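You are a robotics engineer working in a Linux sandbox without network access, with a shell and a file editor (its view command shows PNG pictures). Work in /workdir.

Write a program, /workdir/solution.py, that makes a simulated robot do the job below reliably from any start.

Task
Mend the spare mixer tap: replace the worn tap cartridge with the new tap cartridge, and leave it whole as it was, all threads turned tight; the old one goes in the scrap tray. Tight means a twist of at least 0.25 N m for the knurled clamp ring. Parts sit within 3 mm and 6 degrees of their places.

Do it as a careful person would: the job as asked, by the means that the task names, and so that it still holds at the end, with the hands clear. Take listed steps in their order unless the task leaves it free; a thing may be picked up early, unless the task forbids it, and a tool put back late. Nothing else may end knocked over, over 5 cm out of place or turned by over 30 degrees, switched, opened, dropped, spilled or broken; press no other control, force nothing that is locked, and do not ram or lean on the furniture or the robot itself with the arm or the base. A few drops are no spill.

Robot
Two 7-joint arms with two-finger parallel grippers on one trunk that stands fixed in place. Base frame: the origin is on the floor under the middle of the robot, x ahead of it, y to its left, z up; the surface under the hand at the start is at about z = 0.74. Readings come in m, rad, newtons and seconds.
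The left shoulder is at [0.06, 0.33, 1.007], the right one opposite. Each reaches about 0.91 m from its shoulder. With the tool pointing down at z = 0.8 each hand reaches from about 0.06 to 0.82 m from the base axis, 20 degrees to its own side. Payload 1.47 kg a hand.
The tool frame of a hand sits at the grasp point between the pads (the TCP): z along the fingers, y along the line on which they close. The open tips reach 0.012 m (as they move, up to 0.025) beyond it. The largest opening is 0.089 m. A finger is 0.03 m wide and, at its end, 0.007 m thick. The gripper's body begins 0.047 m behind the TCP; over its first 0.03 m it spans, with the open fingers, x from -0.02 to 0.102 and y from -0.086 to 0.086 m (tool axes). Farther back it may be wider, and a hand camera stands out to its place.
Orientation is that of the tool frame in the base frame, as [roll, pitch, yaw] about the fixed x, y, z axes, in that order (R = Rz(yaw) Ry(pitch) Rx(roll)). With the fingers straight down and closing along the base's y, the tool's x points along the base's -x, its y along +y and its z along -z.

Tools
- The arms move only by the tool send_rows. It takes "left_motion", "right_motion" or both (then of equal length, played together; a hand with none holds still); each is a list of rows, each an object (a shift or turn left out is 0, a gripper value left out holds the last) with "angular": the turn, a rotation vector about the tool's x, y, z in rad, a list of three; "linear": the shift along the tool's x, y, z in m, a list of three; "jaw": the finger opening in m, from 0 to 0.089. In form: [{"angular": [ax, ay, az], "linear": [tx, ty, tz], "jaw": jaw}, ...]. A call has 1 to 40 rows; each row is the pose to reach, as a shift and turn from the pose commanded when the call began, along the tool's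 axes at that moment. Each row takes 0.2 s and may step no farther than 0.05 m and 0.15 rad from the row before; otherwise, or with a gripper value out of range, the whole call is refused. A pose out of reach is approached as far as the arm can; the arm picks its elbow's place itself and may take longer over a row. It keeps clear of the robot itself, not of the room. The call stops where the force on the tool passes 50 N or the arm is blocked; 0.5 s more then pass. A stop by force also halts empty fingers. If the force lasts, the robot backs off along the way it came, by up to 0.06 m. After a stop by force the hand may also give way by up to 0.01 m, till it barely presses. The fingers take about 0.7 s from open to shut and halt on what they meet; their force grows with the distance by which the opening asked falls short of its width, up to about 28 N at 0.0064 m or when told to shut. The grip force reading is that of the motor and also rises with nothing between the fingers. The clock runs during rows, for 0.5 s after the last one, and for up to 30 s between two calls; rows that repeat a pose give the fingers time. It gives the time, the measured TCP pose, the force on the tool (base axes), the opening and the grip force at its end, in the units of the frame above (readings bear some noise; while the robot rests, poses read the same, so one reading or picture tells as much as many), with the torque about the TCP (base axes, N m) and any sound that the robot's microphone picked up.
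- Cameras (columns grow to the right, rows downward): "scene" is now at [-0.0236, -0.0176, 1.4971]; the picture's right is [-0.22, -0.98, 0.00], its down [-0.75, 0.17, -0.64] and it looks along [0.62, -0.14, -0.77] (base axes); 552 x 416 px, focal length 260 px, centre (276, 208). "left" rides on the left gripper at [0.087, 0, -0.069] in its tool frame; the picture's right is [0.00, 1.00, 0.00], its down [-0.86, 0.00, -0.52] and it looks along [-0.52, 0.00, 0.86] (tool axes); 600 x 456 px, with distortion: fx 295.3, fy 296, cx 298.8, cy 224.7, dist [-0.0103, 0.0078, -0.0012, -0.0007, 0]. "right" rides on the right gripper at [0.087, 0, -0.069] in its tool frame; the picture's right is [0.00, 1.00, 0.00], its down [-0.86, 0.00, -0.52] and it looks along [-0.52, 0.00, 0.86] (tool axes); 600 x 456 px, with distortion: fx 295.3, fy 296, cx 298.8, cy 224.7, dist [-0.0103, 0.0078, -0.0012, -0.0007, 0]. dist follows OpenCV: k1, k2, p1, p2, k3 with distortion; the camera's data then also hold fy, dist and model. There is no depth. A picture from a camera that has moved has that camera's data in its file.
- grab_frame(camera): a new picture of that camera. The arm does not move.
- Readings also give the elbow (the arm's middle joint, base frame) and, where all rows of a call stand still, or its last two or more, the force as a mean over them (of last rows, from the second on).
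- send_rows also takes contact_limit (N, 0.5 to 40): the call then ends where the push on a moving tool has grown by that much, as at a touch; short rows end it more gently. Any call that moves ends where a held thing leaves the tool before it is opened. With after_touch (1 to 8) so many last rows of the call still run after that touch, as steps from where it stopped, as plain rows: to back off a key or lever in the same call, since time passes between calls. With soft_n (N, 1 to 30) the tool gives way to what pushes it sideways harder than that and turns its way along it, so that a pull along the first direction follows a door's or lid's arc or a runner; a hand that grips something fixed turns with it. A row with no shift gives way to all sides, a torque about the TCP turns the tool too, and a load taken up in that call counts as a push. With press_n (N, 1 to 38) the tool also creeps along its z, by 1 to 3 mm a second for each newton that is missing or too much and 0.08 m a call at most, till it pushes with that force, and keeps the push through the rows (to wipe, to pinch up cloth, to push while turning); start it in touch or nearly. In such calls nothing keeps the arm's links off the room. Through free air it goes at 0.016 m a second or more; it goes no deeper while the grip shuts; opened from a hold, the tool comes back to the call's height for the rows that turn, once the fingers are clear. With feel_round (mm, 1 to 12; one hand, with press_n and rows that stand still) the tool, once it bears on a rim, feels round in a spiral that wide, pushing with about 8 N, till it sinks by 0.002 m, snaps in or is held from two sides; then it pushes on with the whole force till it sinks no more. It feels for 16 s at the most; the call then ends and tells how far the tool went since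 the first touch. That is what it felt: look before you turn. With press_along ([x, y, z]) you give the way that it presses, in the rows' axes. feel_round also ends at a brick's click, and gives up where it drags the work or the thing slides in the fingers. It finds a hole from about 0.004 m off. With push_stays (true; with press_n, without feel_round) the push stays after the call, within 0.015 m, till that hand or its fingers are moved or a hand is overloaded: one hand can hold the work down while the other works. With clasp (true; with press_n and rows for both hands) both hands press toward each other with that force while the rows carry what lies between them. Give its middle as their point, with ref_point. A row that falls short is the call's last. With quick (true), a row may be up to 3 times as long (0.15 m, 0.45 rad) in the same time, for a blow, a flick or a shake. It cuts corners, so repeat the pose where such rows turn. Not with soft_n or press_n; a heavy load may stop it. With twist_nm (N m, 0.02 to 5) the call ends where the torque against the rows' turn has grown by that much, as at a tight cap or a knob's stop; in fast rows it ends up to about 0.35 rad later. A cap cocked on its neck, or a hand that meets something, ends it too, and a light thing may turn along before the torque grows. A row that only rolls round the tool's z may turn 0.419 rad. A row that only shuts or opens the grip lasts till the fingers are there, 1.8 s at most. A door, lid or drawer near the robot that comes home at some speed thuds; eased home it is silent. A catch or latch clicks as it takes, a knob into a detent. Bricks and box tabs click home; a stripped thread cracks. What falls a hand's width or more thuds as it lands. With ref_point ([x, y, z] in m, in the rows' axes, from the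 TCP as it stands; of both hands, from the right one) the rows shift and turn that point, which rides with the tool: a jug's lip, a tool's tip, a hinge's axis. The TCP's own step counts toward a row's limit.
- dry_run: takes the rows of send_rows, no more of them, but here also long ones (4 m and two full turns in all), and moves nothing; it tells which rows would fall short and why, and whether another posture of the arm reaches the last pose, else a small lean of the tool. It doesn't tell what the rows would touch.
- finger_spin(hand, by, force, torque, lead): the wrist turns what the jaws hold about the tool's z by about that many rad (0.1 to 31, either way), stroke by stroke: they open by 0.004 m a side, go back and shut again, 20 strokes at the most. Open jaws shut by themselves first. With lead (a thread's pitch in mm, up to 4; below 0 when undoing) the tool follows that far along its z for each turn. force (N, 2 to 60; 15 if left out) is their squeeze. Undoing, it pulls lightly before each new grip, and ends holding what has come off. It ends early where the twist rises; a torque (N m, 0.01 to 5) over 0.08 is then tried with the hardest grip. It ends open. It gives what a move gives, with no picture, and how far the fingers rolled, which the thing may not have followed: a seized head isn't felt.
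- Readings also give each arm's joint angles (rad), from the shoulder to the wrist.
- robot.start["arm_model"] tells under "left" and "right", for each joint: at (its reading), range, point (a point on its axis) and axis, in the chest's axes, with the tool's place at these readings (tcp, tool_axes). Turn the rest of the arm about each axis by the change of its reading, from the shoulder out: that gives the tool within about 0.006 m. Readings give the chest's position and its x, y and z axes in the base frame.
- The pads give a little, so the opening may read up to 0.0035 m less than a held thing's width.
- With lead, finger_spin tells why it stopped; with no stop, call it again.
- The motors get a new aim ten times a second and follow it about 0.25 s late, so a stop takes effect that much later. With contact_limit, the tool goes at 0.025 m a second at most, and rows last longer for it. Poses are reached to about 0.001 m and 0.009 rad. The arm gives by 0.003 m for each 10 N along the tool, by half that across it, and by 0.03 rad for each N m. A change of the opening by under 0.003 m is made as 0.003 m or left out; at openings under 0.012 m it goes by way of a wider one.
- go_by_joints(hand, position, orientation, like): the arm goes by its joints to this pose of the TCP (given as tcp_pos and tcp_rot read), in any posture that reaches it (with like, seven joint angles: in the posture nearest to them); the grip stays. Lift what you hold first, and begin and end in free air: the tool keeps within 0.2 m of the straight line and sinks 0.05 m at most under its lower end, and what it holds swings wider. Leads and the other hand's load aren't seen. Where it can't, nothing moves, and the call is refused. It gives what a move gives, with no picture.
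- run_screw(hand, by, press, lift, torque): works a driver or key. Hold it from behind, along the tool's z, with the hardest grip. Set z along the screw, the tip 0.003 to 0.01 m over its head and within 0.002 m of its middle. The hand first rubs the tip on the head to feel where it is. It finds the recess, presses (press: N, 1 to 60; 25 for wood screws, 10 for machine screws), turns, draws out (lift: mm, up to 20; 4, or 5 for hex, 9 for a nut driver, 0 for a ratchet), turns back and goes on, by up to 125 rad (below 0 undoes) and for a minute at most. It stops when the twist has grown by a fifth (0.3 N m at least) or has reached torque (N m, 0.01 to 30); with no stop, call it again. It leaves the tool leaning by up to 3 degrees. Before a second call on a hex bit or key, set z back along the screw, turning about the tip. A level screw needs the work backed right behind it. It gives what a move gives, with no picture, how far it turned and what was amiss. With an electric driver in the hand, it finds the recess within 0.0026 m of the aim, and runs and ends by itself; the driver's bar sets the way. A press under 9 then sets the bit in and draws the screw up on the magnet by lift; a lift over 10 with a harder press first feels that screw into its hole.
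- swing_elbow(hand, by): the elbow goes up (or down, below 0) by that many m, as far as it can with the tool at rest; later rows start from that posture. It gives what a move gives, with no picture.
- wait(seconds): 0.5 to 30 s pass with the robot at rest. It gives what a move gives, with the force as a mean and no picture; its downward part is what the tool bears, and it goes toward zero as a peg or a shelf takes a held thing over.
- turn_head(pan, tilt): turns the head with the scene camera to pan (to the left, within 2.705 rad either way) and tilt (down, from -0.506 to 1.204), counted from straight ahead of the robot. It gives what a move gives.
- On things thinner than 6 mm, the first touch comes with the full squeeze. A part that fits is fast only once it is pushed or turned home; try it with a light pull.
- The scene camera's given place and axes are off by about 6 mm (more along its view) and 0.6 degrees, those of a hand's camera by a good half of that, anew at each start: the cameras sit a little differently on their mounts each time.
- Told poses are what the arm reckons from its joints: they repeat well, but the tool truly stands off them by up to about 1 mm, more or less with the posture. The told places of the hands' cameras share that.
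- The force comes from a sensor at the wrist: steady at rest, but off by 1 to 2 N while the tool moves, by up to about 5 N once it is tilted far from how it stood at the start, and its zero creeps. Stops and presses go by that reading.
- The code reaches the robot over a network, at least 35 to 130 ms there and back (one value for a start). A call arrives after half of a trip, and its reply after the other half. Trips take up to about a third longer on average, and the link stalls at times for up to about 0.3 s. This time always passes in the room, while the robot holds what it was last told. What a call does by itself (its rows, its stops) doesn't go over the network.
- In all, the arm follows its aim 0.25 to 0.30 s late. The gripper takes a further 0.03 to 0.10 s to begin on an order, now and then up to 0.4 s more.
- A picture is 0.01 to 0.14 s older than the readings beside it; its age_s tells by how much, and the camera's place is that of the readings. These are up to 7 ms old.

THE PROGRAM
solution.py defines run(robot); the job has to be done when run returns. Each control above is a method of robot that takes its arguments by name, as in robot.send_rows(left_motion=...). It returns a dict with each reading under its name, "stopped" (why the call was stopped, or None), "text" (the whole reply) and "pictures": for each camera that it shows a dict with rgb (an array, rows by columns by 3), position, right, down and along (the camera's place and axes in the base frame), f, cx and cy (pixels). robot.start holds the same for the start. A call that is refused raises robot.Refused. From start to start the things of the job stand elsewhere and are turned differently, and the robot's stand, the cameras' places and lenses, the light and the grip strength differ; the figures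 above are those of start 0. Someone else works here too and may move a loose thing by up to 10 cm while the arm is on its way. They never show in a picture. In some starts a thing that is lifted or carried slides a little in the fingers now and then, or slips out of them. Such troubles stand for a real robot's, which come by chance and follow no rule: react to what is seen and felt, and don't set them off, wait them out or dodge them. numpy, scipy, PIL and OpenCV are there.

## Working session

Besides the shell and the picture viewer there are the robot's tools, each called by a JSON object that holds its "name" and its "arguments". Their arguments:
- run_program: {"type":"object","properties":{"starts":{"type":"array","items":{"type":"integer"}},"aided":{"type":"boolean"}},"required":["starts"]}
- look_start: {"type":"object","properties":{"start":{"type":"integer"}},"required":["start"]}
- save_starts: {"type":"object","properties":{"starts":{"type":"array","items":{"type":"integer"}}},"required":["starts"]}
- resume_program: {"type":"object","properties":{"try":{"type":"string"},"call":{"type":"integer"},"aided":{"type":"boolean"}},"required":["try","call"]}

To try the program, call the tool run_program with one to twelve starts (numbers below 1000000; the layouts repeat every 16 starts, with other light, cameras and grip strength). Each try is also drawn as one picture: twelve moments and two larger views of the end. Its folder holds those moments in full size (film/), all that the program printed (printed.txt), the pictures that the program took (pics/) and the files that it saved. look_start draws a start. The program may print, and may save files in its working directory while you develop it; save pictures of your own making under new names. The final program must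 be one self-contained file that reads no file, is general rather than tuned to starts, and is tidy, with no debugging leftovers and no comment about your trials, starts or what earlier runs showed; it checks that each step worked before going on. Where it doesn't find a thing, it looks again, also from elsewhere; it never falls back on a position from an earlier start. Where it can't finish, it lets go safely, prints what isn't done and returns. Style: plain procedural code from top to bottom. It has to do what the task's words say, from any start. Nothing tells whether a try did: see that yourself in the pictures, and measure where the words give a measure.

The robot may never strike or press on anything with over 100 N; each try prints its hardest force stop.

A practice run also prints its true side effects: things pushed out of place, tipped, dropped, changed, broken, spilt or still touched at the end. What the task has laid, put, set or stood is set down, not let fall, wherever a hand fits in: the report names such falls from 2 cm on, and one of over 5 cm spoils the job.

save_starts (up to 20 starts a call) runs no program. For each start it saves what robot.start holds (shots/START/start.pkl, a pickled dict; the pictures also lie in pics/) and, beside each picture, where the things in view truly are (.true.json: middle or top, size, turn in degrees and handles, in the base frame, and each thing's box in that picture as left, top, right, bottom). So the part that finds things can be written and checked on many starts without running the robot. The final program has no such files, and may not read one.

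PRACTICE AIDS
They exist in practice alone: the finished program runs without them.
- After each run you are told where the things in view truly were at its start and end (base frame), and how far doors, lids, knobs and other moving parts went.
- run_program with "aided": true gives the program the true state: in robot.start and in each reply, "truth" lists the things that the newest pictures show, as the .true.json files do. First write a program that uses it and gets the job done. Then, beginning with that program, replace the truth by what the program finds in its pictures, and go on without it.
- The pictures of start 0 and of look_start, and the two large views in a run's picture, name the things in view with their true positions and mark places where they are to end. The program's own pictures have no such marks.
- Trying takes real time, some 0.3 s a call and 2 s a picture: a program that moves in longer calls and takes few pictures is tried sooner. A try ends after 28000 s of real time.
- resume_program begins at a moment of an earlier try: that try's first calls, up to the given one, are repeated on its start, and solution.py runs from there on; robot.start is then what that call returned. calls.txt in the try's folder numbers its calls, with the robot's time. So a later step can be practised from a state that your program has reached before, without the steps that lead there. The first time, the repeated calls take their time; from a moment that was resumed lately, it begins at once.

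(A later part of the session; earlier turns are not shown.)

```bash
cd /workdir; cat dev/p2_motion.py
```

```text
# ---------------------------------------------------------------- moving
# The pose of a tool is [x, y, z, yaw, tilt]: at yaw 0 its camera is on the robot's side, and a tilt raises it.

SAFE = 0.97
MARGIN = 0.011
job = SimpleNamespace()


class Setback(Exception):
    """A step went wrong in a way that another try may mend."""


def wrap(angle, centre=0):
    return centre + (angle - centre + np.pi) % (2 * np.pi) - np.pi


def tool_axes(tool):
    return Rotation.from_euler("ZY", tool[3:5]).as_matrix() * [-1, 1, -1]


def tool_pose(position, axes):
    return np.r_[position, np.arctan2(-axes[0, 1], axes[1, 1]), np.arctan2(axes[2, 0], -axes[2, 2])]


def at_height(tool, z):
    return np.r_[tool[:2], z, tool[3:]]


def middle_yaw(hand, tool):
    """The yaw at which the wrist is in the middle of its range."""
    return np.arctan2(tool[1] - hand.shoulder[1], tool[0] - hand.shoulder[0]) + hand.side * np.pi


def spare_reach(hand, tool):
    wrist = tool[:3] - 0.247 * tool_axes(tool)[:, 2] - hand.shoulder
    return 0.645 - np.hypot(wrist[2], np.hypot(wrist[0], wrist[1]) - 0.076)


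def ease(hand, tool):
    """Positive if the arm can take the pose: the lesser of its spare reach and its wrist's spare turn."""
    return min(spare_reach(hand, tool), 0.05 * (2.75 - abs(wrap(tool[3] - middle_yaw(hand, tool)))))


def within_reach(tool):
    """The pose, drawn in toward the shoulder as far as need be."""
    tool = np.array(tool)
    while spare_reach(job.hand, tool) < 0.006:
        tool[:2] += 0.002 * (job.hand.shoulder[:2] - tool[:2])
    return tool


def reading(name):
    return np.array(job.reply[f"{job.hand.name}_{name}"])


def measured():
    return reading("tcp_pos"), Rotation.from_euler("xyz", reading("tcp_rot")).as_matrix()


def here():
    """The measured pose, with the yaw counted on through the wrist's whole range."""
    tool = tool_pose(*measured())
    tool[3] = wrap(tool[3], middle_yaw(job.hand, tool) + job.hand.side * reading("joint angles")[6])
    return tool


def send(rows, **options):
    """Play rows; tells whether they ended at a touch."""
    job.reply = job.robot.send_rows(**{f"{job.hand.name}_motion": rows}, **options)
    stop = job.reply["stopped"] or ""
    if job.held and reading("gripper_width") < job.hand.least - 0.002:
        job.held, job.lost_at = None, reading("tcp_pos")
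        raise Setback("it slipped out of the fingers")
    if "passed its limit" in stop or "blocked" in stop:
        raise Setback("the arm ran into something")
    return "as much as was asked" in stop


def move(goal, step=0.03, jaw=None, **options):
    """Go straight to a pose; tells whether a touch ended the move."""
    goal = np.r_[goal[:3], wrap(goal[3], middle_yaw(job.hand, goal)), goal[4]]
    for _ in range(12):
        start, (position, axes) = here(), measured()
        count = int(max(np.linalg.norm(goal[:3] - start[:3]) / step, np.linalg.norm(goal[3:] - start[3:]) / 0.125)) + 1
        rows = [{"linear": (axes.T @ (tool[:3] - position)).tolist(),
                 "angular": Rotation.from_matrix(axes.T @ tool_axes(tool)).as_rotvec().tolist(),
                 **({} if jaw is None else {"jaw": jaw})} for tool in np.linspace(start, goal, count + 1)[1:25]]
        if send(rows, **options):
            return True
        if count == len(rows) and not job.reply["stopped"]:
            return False
    raise Setback("the arm cannot get there")


def creep(goal, step=0.005, limit=6):
    """Go to a pose among things, where no touch is expected."""
    if move(goal, step, contact_limit=limit):
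        raise Setback("something was in the way")


def touch_down(goal, beyond=0.01):
    """Come down on something that is expected at about this pose; tells how much higher it was met."""
    if not move(at_height(goal, goal[2] + 0.012), 0.005, contact_limit=4):
        move(at_height(goal, goal[2] - beyond), 0.002, contact_limit=3)
    return here()[2] - goal[2]


def rise(z=SAFE):
    if here()[2] < z - 0.002:
        move(within_reach(at_height(here(), z)), 0.015)


def set_jaws(opening):
    send([{"jaw": opening}])
    return float(reading("gripper_width"))


def withdraw():
    rise()
    move(np.array([0.25, 0.36 * job.hand.side, 1.08, 0.3 * job.hand.side, 0]))


def straighten():
    """Bring the hand over the table with the elbow up; on straight moves it drifts until a joint is at its end."""
    rise(1.05)
    with suppress(job.robot.Refused):
        job.reply = job.robot.go_by_joints(hand=job.hand.name, position=[0.42, 0.17 * job.hand.side, 1.08],
                                           orientation=[np.pi, 0, np.pi], like=[0.3, -0.3, 0.1, 1.9, 0, 1.4, -2.7])


def use(hand):
    """Work with this hand from now on; the other one gets out of its way."""
    if hand is not job.hand:
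        withdraw()
        job.hand = hand
        straighten()


# ---------------------------------------------------------------- looking

VOXELS = np.mgrid[0.3:0.9:0.005, -0.5:0.5:0.005, TABLE:TABLE + 0.275:0.01].transpose(3, 1, 2, 0)


def look():
    """Take a picture. Wherever it shows the bare table, the space in front of that is known to be free."""
    picture = job.robot.grab_frame(camera=job.hand.name)["pictures"][job.hand.name]
    view = make_view(picture, job.hand.mount, *measured(), float(reading("gripper_width")))
    bare = cv2.erode(view.colour["table"], np.ones((2, 2)))
    job.free |= np.logical_or.accumulate([sample(bare, project(view, level)) > 0.9 for level in VOXELS])
    return view


def look_at(spot, turn=QUARTER, z=SAFE, back=0.0):
    """Look down at a spot, with the tool turned to the hand's own side and set back toward its camera."""
    yaw, side = job.hand.side * turn, job.hand.side
    x = np.clip(spot[0], 0.32, job.places["tap"][0] + 0.06 if "tap" in job.places else 0.62)
    y = side * np.clip(side * spot[1], -0.2, 0.4)
    rise(min(z, SAFE))
    if abs(reading("joint angles")[2]) > 0.9:
        straighten()
    move(within_reach(np.array([x - back * np.cos(yaw), y - back * np.sin(yaw), z, yaw, 0])))
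    return look()


def survey():
    """Bring both hands over the table, find the tap and choose the hand that is to work on it."""
    views = []
    for job.hand in sorted(job.hands, key=lambda hand: abs(job.reply[f"{hand.name}_tcp_pos"][1])):
        straighten()
    for job.hand in job.hands:
        set_jaws(0.089)
        views.append(look())
    rests = [(TABLE, yaw, 0) for yaw in np.radians(np.arange(0, 180, 10))]
    for job.hand, ahead in ((job.hand, None), *product(job.hands, (0.52, 0.62))):
        if ahead:
            views = [look_at([ahead, 0.17 * job.hand.side], 0.3, 1.05)]
        found = [item for view in views for item in search(view, "tap", rests, [0.6, 0], 0.45, [0, 1, 3])]
        score, pose = max(found, key=lambda item: item[0], default=(0, None))
        if score > 0.25:
            job.places["tap"], job.lost_at = pose, pose[:3] - [0.1, 0, 0]
            job.worker, job.hand = sorted(job.hands, key=lambda hand: -hand.side * pose[1])
            return use(job.worker)
    raise Setback("the tap is nowhere to be seen")


def calibrate(shape, stands):
    """Fit the tap and the camera's mount to views from several sides; gives the tap's pose and the views."""
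    views, fits = [look_at(job.places["tap"], *stand) for stand in stands], []
    for offset in product((0, -0.007, 0.007), repeat=2):
        mount = job.hand.mount.copy()
        for view in views:
            set_mount(view, mount)
        pose = refine(views, shape, job.places["tap"] + [*offset, 0, 0, 0], [0, 1, 3], (6, 5, 4, 3, 2, 1.5, 1), mount)
        fits.append((edge_score(views, shape, pose), pose, mount))
        if fits[-1][0] > 0.47:
            break
    score, pose, mount = max(fits, key=lambda fit: fit[0])
    if score < 0.35:
        raise Setback("the views of the tap do not agree")
    job.hand.mount = mount
    for view in views:
        set_mount(view, mount)
    return pose, views


def measure_tap():
    """Measure the tap, and tell its spout's end from the other by the handle's lever."""
    tap, views = calibrate(SHAPES["tap"], [(turn, SAFE, 0.037) for turn in (0.35, 3 * QUARTER, QUARTER)])
    tap[3] = max((tap[3], tap[3] + np.pi), key=lambda yaw: sum(
        likeness(view, "handle", np.r_[tap[:2], PARTS["handle"].seat, yaw, 0]) for view in views))
    job.places["tap"] = tap


def measure_axis():
    """With the handle off, measure again on the cover and the stem, from as close as the parts are handled."""
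    shape = (SHAPES["tap"] + raised(SHAPES["cover"], PARTS["cover"].seat - TABLE)
             + raised(CARTRIDGE[1:3], PARTS["worn cartridge"].seat - TABLE))
    set_jaws(0.089)
    stands = [(QUARTER, SAFE, 0.037), (QUARTER, 0.91, 0), (3 * QUARTER, 0.91, 0), (3 * QUARTER, SAFE, 0.037)]
    job.places["tap"] = calibrate(shape, stands)[0]


def unknowns(name, roll=0.0):
    """The entries of a resting thing's pose that a picture can tell: a round part on its end shows no yaw."""
    return [0, 1, 3] if name in ("handle", "tray") or "cartridge" in name or roll % np.pi else [0, 1]


def evidence(views, name, pose, ground):
    """How much of the views a pose explains: of two that fit, the one that has more edges wins."""
    return sum((likeness(view, name, pose, ground) - 0.15) * len(outline(view, SHAPES[name], pose)[0])
               for view in views)


def spot(name, views, centre, radius):
    """Likely poses of a thing within the radius, on the table, the tap's plate or the tray, the best first."""
    grounds = [("table", TABLE, centre, radius)]
    for support, colour, height, size in (("tap", "slate", 0.0227, 0.075), ("tray", "yellow", 0.004, 0.05)):
        place = job.places.get(support)
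        if name in PARTS and place is not None and np.linalg.norm(place[:2] - centre[:2]) < radius + size:
            grounds.append((colour, TABLE + height, place, size))
    found = []
    for view, (ground, level, middle, size), roll in product(views, grounds, np.radians(ROLLS[name])):
        if abs(np.sin(roll)) > 0.99 and ground != "table" and "cartridge" not in name:
            continue
        free, z = unknowns(name, roll), level - extent(name, roll)[0][2]
        yaws = [0] if 3 not in free else range(0, 360, 15) if roll or name == "handle" else range(0, 90, 10)
        rests = [(z, job.places["tap"][3] + np.radians(yaw), roll) for yaw in yaws]
        for _, pose in search(view, name, rests, middle[:2], size, free, ground)[:3]:
            found.append((refine(views, SHAPES[name], pose, free), ground))
    found.sort(key=lambda item: -evidence(views, name, *item))
    return [(np.median([likeness(view, name, pose, ground) for view in views]), pose) for pose, ground in found]


def leaning(name, views, pose):
    """The pose of a part that leans or lies on another thing, if that fits the views much better."""
    starts = [pose + [0, 0, lift, yaw, 0] for lift in (0, 0.008)
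              for yaw in ((0,) if 3 in unknowns(name, pose[4]) else (0, QUARTER))]
    best = max((refine(views, SHAPES[name], start, [0, 1, 2, 3, 4]) for start in starts),
               key=lambda trial: evidence(views, name, trial, None))
    best[4] = wrap(best[4])
    best[3:] += (np.pi, -2 * best[4]) if best[4] < 0 and name != "handle" else 0
    differs = abs(wrap(best[4] - pose[4])) > 0.15 or best[2] > pose[2] + 0.003
    return best if differs and evidence(views, name, best, None) > 1.3 * evidence(views, name, pose, None) else pose


def key_side(views, pose):
    """The standing cartridge's pose, turned to where its narrow white key shows."""
    key = filling(CARTRIDGE[3:], 0.001)
    key, body = key[key[:, 0] > 0.0135][::5], CARTRIDGE[:2] + [drum(8.5, 56, 76)]
    trials = [np.r_[pose[:3], yaw, 0] for yaw in np.radians(np.arange(0, 360, 5))]
    votes = 0
    for view in views:
        white = np.array([np.mean(in_sight(body, key, axes_of(trial).T @ (view.eye - pose[:3]))
                                  * sample(view.colour["silver"], project(view, placed(key, trial))[None]))
                          for trial in trials])
        votes += np.maximum(white - np.roll(white, 7) - np.roll(white, -7), 0)
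    votes = sum(np.roll(votes, shift) * (4 - abs(shift)) for shift in range(-3, 4))
    return refine(views, CARTRIDGE, trials[np.argmax(votes)], [0, 1, 3], (1.5, 1, 1))


def sightings(name, last):
    """Likely poses of a thing, from views all over the table: the clear ones at once, the doubtful ones last."""
    sweep = sorted(product((0.38, 0.52, 0.66), (-0.2, 0, 0.2)), key=lambda xy: np.linalg.norm(xy - last))
    doubtful = []
    for centre, turn in product([last, *sweep], (QUARTER, 3 * QUARTER)):
        view = look_at(centre, turn)
        for radius in (0.02, 0.25):
            found = spot(name, [view], np.array(centre), radius)
            yield from (pose for score, pose in found if score > 0.35)
            doubtful += [item for item in found if item[0] > 0.1]
    yield from (pose for _, pose in sorted(doubtful, key=lambda item: -item[0]))


def inspect(name, guess):
    """The pose of a thing as seen from three sides, or None if these views do not bear it out."""
    turns = sorted(np.array([1, 2, 3]) * QUARTER, key=lambda turn: abs(job.hand.side * turn - here()[3]))
    views = [look_at(guess, turn) for turn in turns]
    for _, pose in spot(name, views, guess, 0.04)[:1]:
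        if name in PARTS:
            pose = leaning(name, views, pose)
        if np.median([likeness(view, name, pose) for view in views]) > 0.27:
            return key_side(views, pose) if name == "new cartridge" and not pose[4] else pose
    return None


def locate(name):
    """Find a loose thing; unless it is just as it was left, and has no key to tell, it is inspected anew."""
    known, tried = job.places.get(name), []
    use(job.worker)
    for guess in sightings(name, (job.lost_at if known is None else known)[:2]):
        if len(tried) < 8 and all(np.linalg.norm(guess[:2] - other[:2]) > 0.03 for other in tried):
            tried.append(guess)
            as_left = known is not None and np.abs(guess - known)[[0, 1, 4]].max() < 0.005
            pose = guess if as_left and name != "new cartridge" else inspect(name, guess)
            if pose is not None:
                job.places[name] = pose
                return
    raise Setback(f"the {name} is nowhere to be seen")


def recheck(name):
    """From close above, see that the part is still there; the measured camera also tells its place better."""
    view, known = look(), job.places[name]
    found = search(view, name, [known[2:]], known[:2], 0.012, [0, 1], None)
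    if not found or found[0][0] < 0.2 or np.linalg.norm(found[0][1][:2] - known[:2]) > 0.012:
        raise Setback("it is no longer where it was")
    if job.hand is job.worker:
        job.places[name] = refine([view], SHAPES[name], found[0][1], unknowns(name, known[4]), (1.5, 1))


# ---------------------------------------------------------------- planning

def obstacles(without):
    """A tree of points in all things but one, and in all space that no picture has shown to be free."""
    known = {name: placed(filling(BULKS[name]), pose) for name, pose in job.places.items()}
    gaps = cKDTree(np.vstack(list(known.values()))[:, :2]).query(VOXELS[0, ..., :2], distance_upper_bound=0.012)[0]
    others = [points for name, points in known.items() if name != without]
    return cKDTree(np.vstack([VOXELS[~job.free & np.isinf(gaps)], *others]), balanced_tree=False)


def gripper_points(opening):
    body = [box(-20, 20, -50, 50, -77, -47), box(20, 110, -45, 45, -110, -47), drum(50, -200, -77)]
    return np.vstack([edges_of(finger_blocks(opening), np.ones(3), 0.005)[0], filling(body, 0.02),
                      edges_of(body, np.ones(3), 0.015)[0]])


def room(tree, points, enough):
    """How far the points are from any obstacle, up to enough; of two that touch, the deeper one gets less."""
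    gaps = np.minimum(tree.query(points, distance_upper_bound=enough)[0], enough)
    return gaps.min() + gaps.mean() - enough


def widths_for(name, pose, by_lever=False):
    """The least and the greatest width that the jaws may meet on a part."""
    width = PARTS[name].width
    if by_lever:
        return 0.006, 0.019
    return (width - 0.005, 2 * extent(name)[1][1] + 0.008) if pose[4] else (width - 0.003, width + 0.003)


def grasp_for(name, pose, turn, tilt=0.0, shift=0.0, by_lever=False):
    """The tool's pose for gripping a part: turned from its yaw, tilted, and with the part off the pads' middle.

    Of a fallen part the fingers cover only the half at its foot, and leave the rest for the other hand.
    """
    part, lean = PARTS[name], np.sin(pose[4])
    tips = pose[:3] + [0, 0, part.hold]
    if pose[4] or by_lever:
        along = 0.02 if by_lever else extent(name)[1][2] / 2 - 0.0025 - 0.015 * abs(lean)
        tips = placed(np.array([0.05 * by_lever, -0.01 * lean, along]), pose) - [0, 0, 0.003 * by_lever]
        tips[2] = max(tips[2], pose[2] + extent(name, pose[4])[0][2] + 0.002)
    tool = np.r_[tips[:2], tips[2] + 0.005 * abs(tilt), pose[3] + turn, tilt]
    tool[:3] -= tool_axes(tool) @ [shift - 0.028 * tilt, 0, tip_reach(0.014 if by_lever else part.width)]
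    return tool


def carried(grasp, pose, target):
    """Where a tool that grips a part at its pose has to go to bring it to the target."""
    turn = axes_of(target) @ axes_of(pose).T
    return tool_pose(target[:3] + turn @ (grasp[:3] - pose[:3]), turn @ tool_axes(grasp))


def grips_for(name, pose):
    """The ways to grip a part, as (turn, tilt, shift, by_lever); the jaws always meet two flat or round sides."""
    turns = np.arange(0, 4, 1 if "cartridge" in name else 1 / 3) * QUARTER
    if name == "handle" or pose[4] % np.pi:
        turns = [0, np.pi] if name == "handle" else [-QUARTER, QUARTER]
    lies = abs(np.cos(pose[4])) < 0.4
    shifts = (0.018, 0.036) if lies and name != "handle" else () if pose[4] else (-0.012, 0.012)
    slants = [(0, 0), (-0.35, 0), (0.35, 0)] + [(0, shift) for shift in shifts]
    levers = [False] if name != "handle" else [True] if abs(np.cos(pose[4])) < 0.7 else [False, True]
    return [(turn, tilt, shift * np.copysign(1, -turn), by_lever)
            for turn, (tilt, shift), by_lever in product(turns, slants, levers)]


def purpose_of(name, hand, grip, target):
    """What a grip is good for: to "place" the part at the target, to "hand over" or only to "park"."""
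    pose, (_, tilt, shift, by_lever) = job.places[name], grip
    if tilt or by_lever or shift and pose[4]:
        return "park"
    if name not in FLAT and np.cos(pose[4]) < (-0.98 if name == "handle" else 0.35):
        return "hand over"
    if hand is job.worker and not pose[4] and ease(hand, carried(grasp_for(name, pose, *grip), pose, target)) > 0.003:
        return "place"
    return "park"


def plan_grasp(name, target, is_relayed):
    """The hand and the grip with most room for a part, and that grip's purpose. Grips that failed come last.

    A part that is hemmed in is to be dragged instead, and so is a handle on its side, which that topples.
    """
    pose, tree, options = job.places[name], obstacles(name), []
    for hand, grip in product(job.hands, grips_for(name, pose)):
        grasp, purpose = grasp_for(name, pose, *grip), purpose_of(name, hand, grip, target)
        points = gripper_points(widths_for(name, pose, grip[3])[1] + MARGIN) @ tool_axes(grasp).T + grasp[:3]
        merit = min(room(tree, points, 0.01), 2 * ease(hand, grasp))
        if purpose != "park" and merit > 0.002:
            merit += 0.009 if is_relayed else 0.004
        merit += 0.0005 * np.cos(grasp[3] - hand.side * QUARTER) - 0.003 * abs(grip[1]) - 0.15 * abs(grip[2])
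        merit -= 0.006 * sum(np.abs(grasp - failed)[[0, 1, 4]].max() < 0.005 and abs(np.sin(grasp[3] - failed[3])) < 0.2
                             for failed in job.failed_grasps)
        options.append((merit, hand, grip, purpose))
    merit, hand, grip, purpose = max(options, key=lambda option: option[0])
    is_hemmed_in = job.failed_grasps and merit < 0.001 and (pose[4] or "cartridge" not in name)
    is_on_edge = name == "handle" and abs(np.cos(pose[4])) < 0.4
    return hand, grip, "drag" if is_hemmed_in or is_on_edge else purpose


def plan_drag(name):
    """Where shut finger tips can bear on the top of a hemmed-in part, and its freest way out."""
    pose, tree = job.places[name], obstacles(name)
    points, body = (placed(filling(shape, 0.002), pose) for shape in (SHAPES[name], SHAPES[name][:1]))
    top = body[body[:, 2] > body[:, 2].max() - 0.003].mean(0)
    turns = np.radians(np.arange(0, 360, 15))
    way = max(0.05 * np.c_[np.cos(turns), np.sin(turns), 0 * turns],
              key=lambda way: sum(room(tree, points + share * way, 0.02) for share in (0.1, 0.3, 0.6, 1)))
    tool = max((np.r_[top + [0, 0, tip_reach(0)], turn, 0] for turn in turns), key=lambda tool: min(
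        room(tree, gripper_points(0) @ tool_axes(tool).T + tool[:3], 0.01), ease(job.hand, tool)))
    return tool, way


def plan_parking(name, grasp, pose):
    """A free place near the tap for a part, within easy reach of this hand and of the working one."""
    tree, tap = obstacles(name), job.places["tap"]
    fingers = gripper_points(float(reading("gripper_width")) + 0.014) @ tool_axes(grasp).T
    outside = edges_of(SHAPES[name], np.ones(3), 0.01)[0]

    def merit(target):
        tool = carried(grasp, pose, target)
        reach = min(ease(job.hand, tool), spare_reach(job.worker, at_height(tool, SAFE) * [1, 1, 1, 1, 0]))
        space = min(room(tree, placed(outside, target), 0.04) / 2, room(tree, fingers + tool[:3], 0.02))
        return min(reach, space) - 0.02 * np.linalg.norm(target[:2] - tap[:2])

    spots = np.mgrid[0.35:tap[0] - 0.05:0.015, tap[1] - 0.24:tap[1] + 0.24:0.015].reshape(2, -1).T
    z = TABLE - extent(name, pose[4])[0][2]
    return max((np.r_[xy, z, pose[3:]] for xy in spots), key=merit)
```

```bash
cd /workdir; cat dev/p3_job.py
```

```text
# ---------------------------------------------------------------- handling

def seat_of(name):
    """The part's pose on the tap; the cartridge's key lies a quarter turn from the spout."""
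    tap = job.places["tap"]
    return np.r_[tap[:2], PARTS[name].seat, tap[3] - QUARTER * ("cartridge" in name), 0]


def over_tap(name):
    """The grip on a part that sits on the tap: the jaws close across the spout's line."""
    spout = job.places["tap"][3]
    yaw = spout + np.pi * round((job.hand.side * QUARTER - spout) / np.pi)
    return grasp_for(name, seat_of(name), yaw - seat_of(name)[3])


def clasp(least, most):
    """Shut the jaws on something whose width lies between the two."""
    width, job.hand.least = set_jaws(0), least
    if not least < width < most:
        raise Setback(f"the jaws closed to {width * 1000:.0f} mm")


def lift(name, pose, limit=10):
    """Lift a gripped part from its pose and note how it lies in the jaws, which have drawn it to their middle."""
    grasp, across = here(), measured()[1][:, 1]
    pose = pose - np.r_[across * (across @ (pose[:3] - grasp[:3])), 0, 0]
    job.places.pop(name, None)
    job.held, job.lost_at = SimpleNamespace(name=name, grasp=grasp, pose=pose), pose
    if move(at_height(grasp, grasp[2] + 0.035), 0.003, contact_limit=limit):
        move(grasp, 0.003, contact_limit=limit)
        release()
        raise Setback("it is caught on something")


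def tool_at(target):
    return carried(job.held.grasp, job.held.pose, target)


def release():
    job.held = None
    set_jaws(min(float(reading("gripper_width")) + 0.014, 0.089))


def carry_over(target):
    """Lift the held part clear of the tap and bring it over the target."""
    foot = 0.868 if "cartridge" in job.held.name else 0.908
    z = tool_at(at_height(target, foot - extent(job.held.name, target[4])[0][2]))[2]
    rise(z)
    move(within_reach(at_height(tool_at(target), z)))


def set_down(target):
    """Set the held part down at the target below it. An early touch means an obstacle, or that the part hangs low."""
    if touch_down(tool_at(target), 0.06) > 0.02:
        job.free &= np.linalg.norm(VOXELS - target[:3], axis=-1) > 0.03
        job.held.pose[2] -= 0.015
        raise Setback("something was in the way")
    job.places[job.held.name] = target
    release()
    creep(at_height(here(), here()[2] + 0.03))


def park():
    target = plan_parking(job.held.name, job.held.grasp, job.held.pose)
    carry_over(target)
    set_down(target)


def back_out():
    """Draw the open fingers straight back from a hand-over, and leave the middle to the other hand."""
    move(here() - np.r_[0.07 * measured()[1][:, 2], 0, 0])
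    withdraw()


def hand_over():
    """Hold an overturned part out to the other hand, which takes it by its top and so can stand it up."""
    giver, held, meeting = job.hand, job.held, np.array([0.40, 0, 1.0])
    taker, half = next(hand for hand in job.hands if hand is not giver), extent(held.name)[1][2] / 2
    in_hand = tool_axes(held.grasp).T
    axis = in_hand @ axes_of(held.pose)[:, 2]
    way = 1 if axis[0] > 0.7 else -1
    offer = np.r_[meeting, way * giver.side * QUARTER, np.arctan2(way * axis[2], way * axis[0])]
    offer[:3] -= tool_axes(offer) @ (in_hand @ (held.pose[:3] - held.grasp[:3]) + half * axis)
    rise(1.0)
    move(offer * [1, 1, 1, 1, 0])
    move(offer)

    gap = 0.0025 + tip_reach(PARTS[held.name].width)
    take = np.r_[meeting + [0, taker.side * gap, 0], giver.side * QUARTER, -QUARTER]
    widths = widths_for(held.name, held.pose)
    job.hand, job.held = taker, None
    try:
        move(take * [1, 1, 1, 1, 0] + [0, 0.18 * taker.side, 0, 0, 0], jaw=widths[1] + MARGIN)
        move(take + [0, 0.05 * taker.side, 0, 0, 0])
        creep(take, 0.004)
        clasp(*widths)
    except Setback:
        release()
        back_out()
        job.hand, job.held = giver, held
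        raise
    job.hand = giver
    release()
    back_out()
    upright = np.r_[meeting - [0, 0, half + gap], take[3] - held.grasp[3] + held.pose[3], 0]
    job.hand, job.held = taker, SimpleNamespace(name=held.name, grasp=np.r_[meeting, take[3], 0], pose=upright)
    move(job.held.grasp)


def drag(name):
    """Bear lightly on a part that the jaws have no room to grip, and slide it into the open."""
    tool, way = plan_drag(name)
    move(within_reach(at_height(tool, SAFE)), jaw=0)
    if touch_down(tool) < 0.012:
        send([{"linear": (way @ measured()[1] * share).tolist()} for share in np.linspace(0.05, 1, 20)], press_n=4)
    job.failed_grasps.clear()
    job.lost_at = job.places.pop(name) + np.r_[way, 0, 0]


def pick(name, target):
    """Take a part from the table; one that cannot be taken to the target as it lies is first stood somewhere better."""
    for relays in range(4):
        locate(name)
        for other in [other for other in job.places if job.failed_grasps and other not in (name, "tap")]:
            if np.linalg.norm((job.places[other] - job.places[name])[:2]) < 0.13:
                locate(other)
        hand, grip, purpose = plan_grasp(name, target, relays > 0)
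        use(hand)
        if purpose == "drag":
            drag(name)
            continue
        grasp, widths = grasp_for(name, job.places[name], *grip), widths_for(name, job.places[name], grip[3])
        job.failed_grasps.append(grasp)
        move(within_reach(at_height(grasp, SAFE)), jaw=widths[1] + MARGIN)
        creep(within_reach(at_height(grasp, grasp[2] + 0.05)))
        recheck(name)
        pose = job.places[name]
        grasp = grasp_for(name, pose, *grip)
        creep(at_height(grasp, grasp[2] + 0.035))
        if move(grasp, 0.004, contact_limit=4) and here()[2] > grasp[2] + 0.003:
            raise Setback("something was in the way")
        clasp(*widths)
        job.failed_grasps.clear()
        if "cartridge" in name or pose[4] % np.pi:
            pose[3] = here()[3] - grip[0]
        if purpose == "place":
            free = [0, 1, 3] if name == "handle" else [0, 1]
            return lift(name, refine([look()], SHAPES[name], pose, free, (4, 3, 2, 1.5, 1)))
        lift(name, pose)
        if purpose == "hand over":
            hand_over()
        park()
        job.lost_at = job.places.pop(name)
    raise Setback("no grip takes it to its place")


def feel_top(name, press=0):
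    """How much higher than at first the part stands on the tap; well below zero if it is not there."""
    part = PARTS[name]
    use(job.worker)
    tool = at_height(over_tap(name), part.top + tip_reach(part.span))
    rise(0.96)
    move(within_reach(at_height(tool, 0.96)), jaw=part.span)
    set_jaws(part.span)
    touch_down(tool)
    if press:
        move(at_height(tool, here()[2] - 0.02), 0.001, contact_limit=press)
    excess = here()[2] - tool[2]
    rise(0.945)
    if abs(excess) < 0.0025:
        job.first_felt.setdefault(part.top, excess)
    return excess - job.first_felt.get(part.top, 0)


def unscrew():
    """Undo the gripped clamp ring in long strokes of the wrist, until a light pull lifts it."""
    tool, widths = over_tap("clamp ring"), widths_for("clamp ring", seat_of("clamp ring"))
    job.reply = job.robot.finger_spin(hand=job.hand.name, by=-1, force=60, lead=-1.5)
    turned, middle = 1, middle_yaw(job.hand, tool)
    for _ in range(8):
        set_jaws(widths[1] + MARGIN)
        move(np.r_[tool[:2], tool[2] + min(turned, 19) * 0.0015 / (2 * np.pi), middle - 2.45, 0])
        clasp(*widths)
        turned += 4.9
        move(np.r_[tool[:2], tool[2] + min(turned, 19) * 0.0015 / (2 * np.pi), middle + 2.45, 0])
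        if turned > 20:
            if not move(at_height(here(), here()[2] + 0.012), 0.002, contact_limit=8):
                return move(at_height(tool, here()[2]))
    raise Setback("it does not come off its thread")


def lift_off(name, excess):
    """Take a part off the tap. One that stands too high may hang askew: it is taken wide and low, from either side."""
    grasp, pose, askew = over_tap(name), seat_of(name), excess > 0.006
    if excess > 0.002:
        grasp[2] += excess - 0.005 * askew
        pose[2] += excess - 0.02 * askew
    least, most = (PARTS[name].width - 0.005, 0.078) if askew else widths_for(name, pose)
    if askew and name != "handle" and job.setbacks % 2 == 0:
        grasp[3] = np.pi
        move(at_height(grasp, here()[2]))
    set_jaws(most + MARGIN)
    move(grasp, 0.004, contact_limit=5)
    clasp(least, most)
    if name == "clamp ring" and not askew:
        unscrew()
        pose[2] += here()[2] - grasp[2]
    lift(name, pose, 35 if name == "cover" else 15)


def in_tray():
    tray, worn = job.places["tray"], job.places["worn cartridge"]
    return not worn[4] and np.abs(axes_of(tray).T @ (worn - tray)[:3]).max() < 0.032


def scrap():
    """Stand the held cartridge in the tray, following the tray if it has been moved."""
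    for _ in range(3):
        tray = job.places["tray"]
        target = np.r_[tray[:2], TABLE + 0.004, job.held.pose[3], 0]
        carry_over(target)
        score, seen = (spot("tray", [look()], tray, 0.2) or [(0, None)])[0]
        if score < 0.3:
            return park()
        job.places["tray"] = seen
        if np.linalg.norm(seen[:2] - tray[:2]) < 0.008:
            return set_down(target)
    raise Setback("the tray does not stay in its place")


def tighten():
    """Screw the clamp ring down until the twist is well over what counts as tight."""
    tool = over_tap("clamp ring")
    set_jaws(PARTS["clamp ring"].width + 0.014)
    move(at_height(tool, tool[2] + 0.0045), 0.004, contact_limit=5)
    for _ in range(5):
        job.reply = job.robot.finger_spin(hand=job.hand.name, by=26, force=25, lead=1.5, torque=0.38)
        if "rose to the torque" in (job.reply["stopped"] or ""):
            return
    raise Setback("it does not get tight")


def insert(name):
    """Lower the held part onto the tap, feeling for the way in if it lands on an edge."""
    seat = seat_of(name)
    carry_over(seat)
    tool = tool_at(at_height(seat, seat[2] + {"clamp ring": 0.0045, "cover": 0.0015}.get(name, 0)))
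    move(at_height(tool, here()[2]))
    if touch_down(tool) > 0.003:
        send([{}] * 5, press_n=10, feel_round=3)
        if here()[2] - tool[2] > 0.012:
            raise Setback("it does not go on")
    release()


# ---------------------------------------------------------------- the job

def take_off(name):
    """Take a part off the tap, if it is still there, and see where it is then."""
    if name not in job.places:
        excess = feel_top(name)
        if excess > -0.003:
            lift_off(name, excess)
            if name == "worn cartridge" and excess < 0.002:
                scrap()
            else:
                park()
    locate(name)


def throw_out():
    """See that the worn cartridge stands in the tray, and put it there if it does not."""
    for _ in range(3):
        locate("worn cartridge")
        locate("tray")
        if in_tray():
            return
        pick("worn cartridge", at_height(job.places["tray"], TABLE + 0.004))
        scrap()
    raise Setback("it does not stay in the tray")


def put_on(name):
    """Put a part on the tap, taking it off first if it sits badly, and feel that it is home."""
    if name not in job.places:
        excess = feel_top(name)
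        if excess > (0.0025 if name == "cover" else 0.001):
            lift_off(name, excess)
            park()
        elif excess < -0.003:
            locate(name)
    if name in job.places:
        pick(name, seat_of(name))
        insert(name)
    if name == "clamp ring":
        tighten()
    excess = feel_top(name, 32 if name == "cover" else 15)
    if not -0.002 < excess < 0.001:
        job.lost_at = here()
        raise Setback(f"it stands {excess * 1000:.1f} mm off its height")


def let_go():
    """After a setback: put down what is still held, and get the hand up."""
    if job.held:
        park()
    elif reading("grip_force") > 5:
        release()
    rise()


def persist(step, *arguments):
    """Do a step, trying again after each setback."""
    title = " ".join([step.__name__.replace("_", " "), *arguments])
    for job.setbacks in range(6):
        try:
            if job.setbacks:
                let_go()
            return step(*arguments)
        except (Setback, job.robot.Refused) as setback:
            print(f"{title}: {setback}")
    raise Setback(title)


def run(robot):
    job.robot, job.reply, job.held = robot, robot.start, None
    job.places, job.first_felt, job.failed_grasps = {}, {}, []
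    job.free = np.zeros(VOXELS.shape[:-1], bool)
    chest, chest_axes = np.array(robot.start["chest position"]), np.array(robot.start["chest axes"])
    job.hands = [SimpleNamespace(name=name, side=side, mount=np.zeros(6),
                                 shoulder=chest + robot.start["arm_model"][name]["point"][0] @ chest_axes)
                 for name, side in (("left", 1), ("right", -1))]
    job.hand = job.hands[0]
    try:
        persist(survey)
        persist(measure_tap)
        persist(locate, "tray")
        persist(locate, "new cartridge")
        persist(take_off, "handle")
        persist(measure_axis)
        for name in ("cover", "stop ring", "clamp ring", "washer", "worn cartridge"):
            persist(take_off, name)
        persist(throw_out)
        for name in ("new cartridge", "washer", "clamp ring", "stop ring", "cover", "handle"):
            persist(put_on, name)
        print("The tap is mended.")
    except Setback as failure:
        print(f"The tap is not mended: '{failure}' and the steps after it are not done.")
    for step in (let_go, withdraw):
        with suppress(Setback):
            persist(step)
```

{"name": "run_program", "arguments": {"starts": [50,53,54,55,56,57], "aided": true}}

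```text
start 50: the program ran to its end; ended at 886 s after 368 calls; force stops 0; side effects: none; picture: runs/029_start50/film.png
truly, at the start (base frame, m): new tap cartridge middle [0.467, 0.174, 0.777], turned 94.0 degrees; tap handle middle [0.65, 0.09, 0.887], turned -90.0 degrees; tap cover middle [0.65, 0.12, 0.854], turned -90.0 degrees; tap scrap top [0.555, 0.075, 0.744], turned 8.0 degrees; scrap tray middle [0.555, 0.075, 0.751], turned 8.0 degrees; valve knob middle [0.53, 0.365, 0.751], turned -90.0 degrees
truly, at the end (base frame, m): tap handle middle [0.65, 0.089, 0.888], turned -90.0 degrees; tap cover middle [0.65, 0.12, 0.854], turned -91.0 degrees; worn tap cartridge middle [0.554, 0.075, 0.781], turned -90.0 degrees; tap scrap top [0.555, 0.075, 0.744], turned 8.0 degrees; swivel spout middle [0.522, 0.51, 0.815], turned -90.0 degrees; valve knob middle [0.53, 0.365, 0.751], turned -90.0 degrees; plate tier middle [0.54, -0.408, 0.761], turned -90.0 degrees; carbon cartridge middle [0.57, 0.435, 0.78], turned -90.0 degrees
763 put on cover: it is no longer where it was
881 The tap is mended.

start 53: the program ran to its end; ended at 937 s after 389 calls; force stops 0; side effects: none; picture: runs/029_start53/film.png
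truly, at the start (base frame, m): new tap cartridge middle [0.664, 0.104, 0.777], turned -103.0 degrees; tap handle middle [0.65, -0.06, 0.887], turned -90.0 degrees; tap cover middle [0.65, -0.03, 0.854], turned -90.0 degrees; tap scrap top [0.537, 0.01, 0.744], turned 139.0 degrees; swivel spout middle [0.522, 0.36, 0.815], turned -90.0 degrees; valve knob middle [0.53, 0.215, 0.751], turned -90.0 degrees; carbon cartridge middle [0.57, 0.285, 0.78], turned -90.0 degrees; sediment cartridge middle [0.615, 0.215, 0.78], turned -90.0 degrees; mineral cartridge middle [0.66, 0.285, 0.78], turned -90.0 degrees; scrap tray middle [0.537, 0.01, 0.751], turned 139.0 degrees; housing seal middle [0.545, 0.425, 0.758], turned -90.0 degrees
truly, at the end (base frame, m): new tap cartridge middle [0.648, -0.029, 0.856], turned -89.0 degrees; heat stop ring middle [0.65, -0.029, 0.866], turned -90.0 degrees; tap handle middle [0.65, -0.06, 0.887], turned -90.0 degrees; knurled clamp ring middle [0.65, -0.03, 0.851], turned -161.0 degrees; tap cover middle [0.65, -0.03, 0.854], turned -90.0 degrees; worn tap cartridge middle [0.535, 0.008, 0.781], turned -90.0 degrees; tap scrap top [0.537, 0.01, 0.744], turned 139.0 degrees; swivel spout middle [0.522, 0.36, 0.815], turned -90.0 degrees; housing seal middle [0.545, 0.425, 0.758], turned -90.0 degrees; carbon cartridge middle [0.57, 0.285, 0.78], turned -90.0 degrees
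932 The tap is mended.

start 54: the program ran to its end; ended at 879 s after 370 calls; force stops 0; side effects: none; picture: runs/029_start54/film.png
truly, at the start (base frame, m): new tap cartridge middle [0.415, -0.058, 0.777], turned 104.0 degrees; tap handle middle [0.6, 0.04, 0.887], turned -90.0 degrees; tap cover middle [0.6, 0.07, 0.854], turned -90.0 degrees; tap scrap top [0.495, -0.105, 0.744], turned -90.0 degrees; valve knob middle [0.48, 0.315, 0.751], turned -90.0 degrees; scrap tray middle [0.495, -0.105, 0.751], turned -90.0 degrees; sediment cartridge middle [0.565, 0.315, 0.78], turned -90.0 degrees
truly, at the end (base frame, m): tap handle middle [0.6, 0.04, 0.888], turned -89.0 degrees; tap cover middle [0.6, 0.07, 0.854], turned -89.0 degrees; worn tap cartridge middle [0.493, -0.105, 0.781], turned -90.0 degrees; tap scrap top [0.495, -0.105, 0.744], turned -90.0 degrees; swivel spout middle [0.472, 0.46, 0.815], turned -90.0 degrees; valve knob middle [0.48, 0.315, 0.751], turned -90.0 degrees; carbon cartridge middle [0.52, 0.385, 0.78], turned -90.0 degrees; plate tier middle [0.49, -0.458, 0.761], turned -90.0 degrees; housing seal middle [0.495, 0.525, 0.758], turned -90.0 degrees; sediment cartridge middle [0.565, 0.315, 0.78], turned -90.0 degrees
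713 put on stop ring: it is no longer where it was
874 The tap is mended.

start 55: the program ran to its end; ended at 1881 s after 667 calls; force stops 0; side effects: none; picture: runs/029_start55/film.png
truly, at the start (base frame, m): new tap cartridge middle [0.739, -0.109, 0.777], turned -97.0 degrees; tap handle middle [0.65, -0.06, 0.887], turned -90.0 degrees; tap cover middle [0.65, -0.03, 0.854], turned -90.0 degrees; tap scrap top [0.483, 0.037, 0.744], turned 73.0 degrees; scrap tray middle [0.483, 0.037, 0.751], turned 73.0 degrees; valve knob middle [0.53, 0.215, 0.751], turned -90.0 degrees; swivel spout middle [0.522, 0.36, 0.815], turned -90.0 degrees; carbon cartridge middle [0.57, 0.285, 0.78], turned -90.0 degrees; sediment cartridge middle [0.615, 0.215, 0.78], turned -90.0 degrees
truly, at the end (base frame, m): tap handle middle [0.651, -0.06, 0.887], turned -89.0 degrees; tap cover middle [0.65, -0.03, 0.854], turned -90.0 degrees; worn tap cartridge middle [0.482, 0.038, 0.781], turned -90.0 degrees; tap scrap top [0.483, 0.037, 0.744], turned 73.0 degrees; swivel spout middle [0.522, 0.36, 0.815], turned -90.0 degrees; housing seal middle [0.545, 0.425, 0.758], turned -90.0 degrees; carbon cartridge middle [0.57, 0.285, 0.78], turned -90.0 degrees
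392 take off washer: it slipped out of the fingers
834 put on handle: it slipped out of the fingers
1125 put on handle: no grip takes it to its place
1412 put on handle: no grip takes it to its place
1768 put on handle: no grip takes it to its place
1876 The tap is mended.

start 56: the program ran to its end; ended at 844 s after 361 calls; force stops 0; side effects: none; picture: runs/029_start56/film.png
truly, at the start (base frame, m): new tap cartridge middle [0.402, 0.035, 0.777], turned -103.0 degrees; tap handle middle [0.6, -0.11, 0.887], turned -90.0 degrees; tap cover middle [0.6, -0.08, 0.854], turned -90.0 degrees; tap scrap top [0.467, -0.068, 0.744], turned -53.0 degrees; swivel spout middle [0.472, 0.31, 0.815], turned -90.0 degrees; valve knob middle [0.48, 0.165, 0.751], turned -90.0 degrees; sediment cartridge middle [0.565, 0.165, 0.78], turned -90.0 degrees; carbon cartridge middle [0.52, 0.235, 0.78], turned -90.0 degrees; scrap tray middle [0.467, -0.068, 0.751], turned -53.0 degrees; mineral cartridge middle [0.61, 0.235, 0.78], turned -90.0 degrees
truly, at the end (base frame, m): new tap cartridge middle [0.599, -0.08, 0.856], turned -90.0 degrees; tap handle middle [0.6, -0.11, 0.887], turned -90.0 degrees; tap cover middle [0.6, -0.08, 0.854], turned -91.0 degrees; worn tap cartridge middle [0.466, -0.068, 0.781], turned -90.0 degrees; tap scrap top [0.467, -0.068, 0.744], turned -53.0 degrees; swivel spout middle [0.472, 0.31, 0.815], turned -90.0 degrees; housing seal middle [0.495, 0.375, 0.758], turned -90.0 degrees; housing seal middle [0.495, 0.46, 0.758], turned -90.0 degrees; carbon cartridge middle [0.52, 0.235, 0.78], turned -90.0 degrees; seal board middle [0.495, 0.46, 0.752], turned -90.0 degrees; housing seal middle [0.495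, 0.545, 0.758], turned -90.0 degrees; valve knob middle [0.48, 0.165, 0.751], turned -90.0 degrees
840 The tap is mended.

start 57: the program ran to its end; ended at 865 s after 362 calls; force stops 0; side effects: none; picture: runs/029_start57/film.png
truly, at the start (base frame, m): new tap cartridge middle [0.614, -0.083, 0.777], turned -5.0 degrees; tap handle middle [0.6, 0.04, 0.887], turned -90.0 degrees; tap cover middle [0.6, 0.07, 0.854], turned -90.0 degrees; tap scrap top [0.495, -0.105, 0.744], turned -90.0 degrees; scrap tray middle [0.495, -0.105, 0.751], turned -90.0 degrees; valve knob middle [0.48, 0.315, 0.751], turned -90.0 degrees; sediment cartridge middle [0.565, 0.315, 0.78], turned -90.0 degrees; carbon cartridge middle [0.52, 0.385, 0.78], turned -90.0 degrees; swivel spout middle [0.472, 0.46, 0.815], turned -90.0 degrees
truly, at the end (base frame, m): tap handle middle [0.6, 0.04, 0.888], turned -90.0 degrees; tap cover middle [0.6, 0.07, 0.854], turned -89.0 degrees; worn tap cartridge middle [0.492, -0.104, 0.781], turned -90.0 degrees; tap scrap top [0.495, -0.105, 0.744], turned -90.0 degrees; swivel spout middle [0.472, 0.46, 0.815], turned -90.0 degrees; valve knob middle [0.48, 0.315, 0.751], turned -90.0 degrees; carbon cartridge middle [0.52, 0.385, 0.78], turned -90.0 degrees; plate tier middle [0.49, -0.458, 0.761], turned -90.0 degrees; housing seal middle [0.495, 0.525, 0.758], turned -90.0 degrees; sediment cartridge middle [0.565, 0.315, 0.78], turned -90.0 degrees
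860 The tap is mended.
```

```bash
cd /workdir; cat dev/show.sh; for s in 50 53 54 55 56 57; do echo == $s; grep -n -i "snap\|click\|crack\|thud" runs/029_start$s/log.txt | cut -c1-260; done; cat dev/harness.py
```

```text
#!/bin/bash
# show.sh run_start  [from-pattern]
grep -v "  move \|search \|touch_down\|plan_parking\|calibrate" /workdir/runs/$1/log.txt | cut -c1-${2:-170}
== 50
398:830 #339    >> heard: snap
== 53
418:880 #361    >> heard: snap
== 54
403:822 #342    >> heard: snap
== 55
184:390 #165    >> heard: thud | stopped in row 7 (right hand): the held thing left the tool; the commanded pose is now the measured one
409:802 #341    >> heard: snap
== 56
380:777 #331    >> heard: snap
== 57
389:808 #334    >> heard: snap


# ---- dev harness
import builtins as _b, pickle as _pk, time as _t, traceback as _tb
_LOG = open('log.txt', 'w', buffering=1)
_S = {'truth': {}, 'n': 0, 'pic': 0, 'views': []}
_NAME = {'tap handle': 'handle', 'tap cover': 'cover', 'heat stop ring': 'stop ring', 'knurled clamp ring': 'clamp ring', 'slip washer': 'washer', 'worn tap cartridge': 'worn cartridge', 'new tap cartridge': 'new cartridge', 'scrap tray': 'tray'}
def _f(a):
    if isinstance(a, np.ndarray) and a.ndim == 1 and a.size == 5: return '[%.1f %.1f %.1f %.0f %.0f]' % (*(a[:3] * 1000), *np.degrees(a[3:]))
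    if isinstance(a, np.ndarray) and a.size < 9: return str(np.round(a, 4).tolist())
    if isinstance(a, (float, np.floating)): return '%.4f' % a
    if isinstance(a, SimpleNamespace): return getattr(a, 'name', 'v%s' % getattr(a, 'id', ''))
    if isinstance(a, (list, tuple)): return '(' + ', '.join(_f(x) for x in a[:4]) + ')' if not (a and isinstance(a[0], tuple) and isinstance(a[0][0], str)) else 'shape'
    return str(a)[:40]
def _log(*a): _b.print('%.0f #%d' % (getattr(job, 'reply', {}).get('clock', 0), _S['n']), *a, file=_LOG)
def print(*a):
    _log('PRINT', *a); _b.print('%.0f' % job.reply['clock'], *a)
def _true(name):
    t = _S['truth'].get(name)
    if t is None: return None
    c = np.array(t['centre'][:2]); a = np.radians(t['yaw'])
    if t['tilt'] < 20:
        if 'cartridge' in name: c = c - 0.0016 * np.array([np.sin(a), -np.cos(a)]); a -= np.pi / 2
        if name == 'handle': c = c - 0.030 * np.array([np.cos(a), np.sin(a)])
    return np.r_[c, t['foot_top_z'][0], a, np.radians(t['tilt'])]
class _Proxy:
    def __init__(s, robot): s._r = robot; s.start = robot.start; s.Refused = robot.Refused
    def __getattr__(s, k):
        def call(**kw):
            r = getattr(s._r, k)(**kw); _S['n'] += 1
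            if k == 'grab_frame':
                _S['truth'] = {_NAME[t['name']]: t for t in r.get('truth', []) if t['name'] in _NAME}
                _S['pic'] += 1
                _S['views'].append({'id': _S['pic'], 'call': _S['n'], 'hand': job.hand.name, 'mount': job.hand.mount.copy(), 'truth': r.get('truth', []), 'pic': r['pictures'][kw['camera']], 'places': {n: p.copy() for n, p in job.places.items()}, 'r': {a: b for a, b in job.reply.items() if a not in ('pictures', 'truth', 'arm_model')}})
                return r
            extra = [l[:170] for l in r['text'].split('\n') if not l.startswith(('clock', 'left_', 'right_', 'chest', 'head', 'left joints', 'right joints', 'stops so', 'strokes')) and 'as much as was asked' not in l]
            if extra: _log('   >>', ' | '.join(extra))
            if any(o in kw for o in ('press_n', 'feel_round')): _log('   press', {a: b for a, b in kw.items() if 'motion' not in a}, r[job.hand.name + '_tcp_pos'], r[job.hand.name + '_ft_force'])
            return r
        return call
_depth = [0]
def _wrap(name, after=None):
    fn = globals()[name]
    def w(*a, **k):
        t0 = _t.process_time(); _depth[0] += 1
        try: out = fn(*a, **k)
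        finally: _depth[0] -= 1
        dt = _t.process_time() - t0
        _log(' ' * _depth[0] + name, *[_f(x) for x in a], '->', _f(out), after(a, k, out) if after else '', '(%.1fs)' % dt if dt > 1.5 else '')
        return out
    w.__name__ = name; globals()[name] = w
def _err(name, pose):
    t = _true(name)
    return '' if t is None or pose is None else 'ERR ' + _f(np.r_[pose[:3] - t[:3], wrap(pose[3] - t[3]), t[4]])
_mv = make_view
def make_view(*a):
    v = _mv(*a); v.id = _S['pic']; return v
_search = search
def search(view, name, *a):
    out = _search(view, name, *a); _log('      search', name, 'v%d' % view.id, [(round(float(s), 2), _f(p)) for s, p in out[:1]], [round(float(s), 2) for s, p in out[1:] if np.linalg.norm(p[:2] - out[0][1][:2]) > 0.03][:1]); return out
_move = move
def move(goal, *a, **k):
    out = _move(goal, *a, **k); d = here() - goal; d[3] = wrap(d[3])
    _log('        move', _f(np.array(goal)), k.get('contact_limit', ''), 'touch' if out else '', 'off', _f(d), 'F', reading('ft_force').tolist(), 'w', reading('gripper_width')); return out
for _n in ('straighten', 'drag', 'hand_over', 'inspect', 'feel_top', 'touch_down', 'plan_grasp', 'plan_parking', 'key_side', 'take_off', 'put_on', 'tighten', 'unscrew'): _wrap(_n)
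_wrap('calibrate', lambda a, k, o: 'mount %s score %.2f' % (np.round(job.hand.mount * 1000, 1), edge_score(o[1], a[0], o[0])))
_wrap('locate', lambda a, k, o: _f(job.places[a[0]]) + _err(a[0], job.places[a[0]]))
_wrap('recheck', lambda a, k, o: 'v%d ' % _S['pic'] + _f(job.places[a[0]]) + _err(a[0], job.places[a[0]]))
_wrap('lift', lambda a, k, o: 'offset %s' % np.round(tool_axes(job.held.grasp).T @ (a[1][:3] - job.held.grasp[:3]) * 1000, 1))
_run = run
def run(robot):
    try: _run(_Proxy(robot))
    except Exception: _log(_tb.format_exc()); _b.print(_tb.format_exc()[-600:])
    _pk.dump({'views': _S['views'], 'free': np.packbits(job.free)}, open('log.pkl', 'wb'))
```

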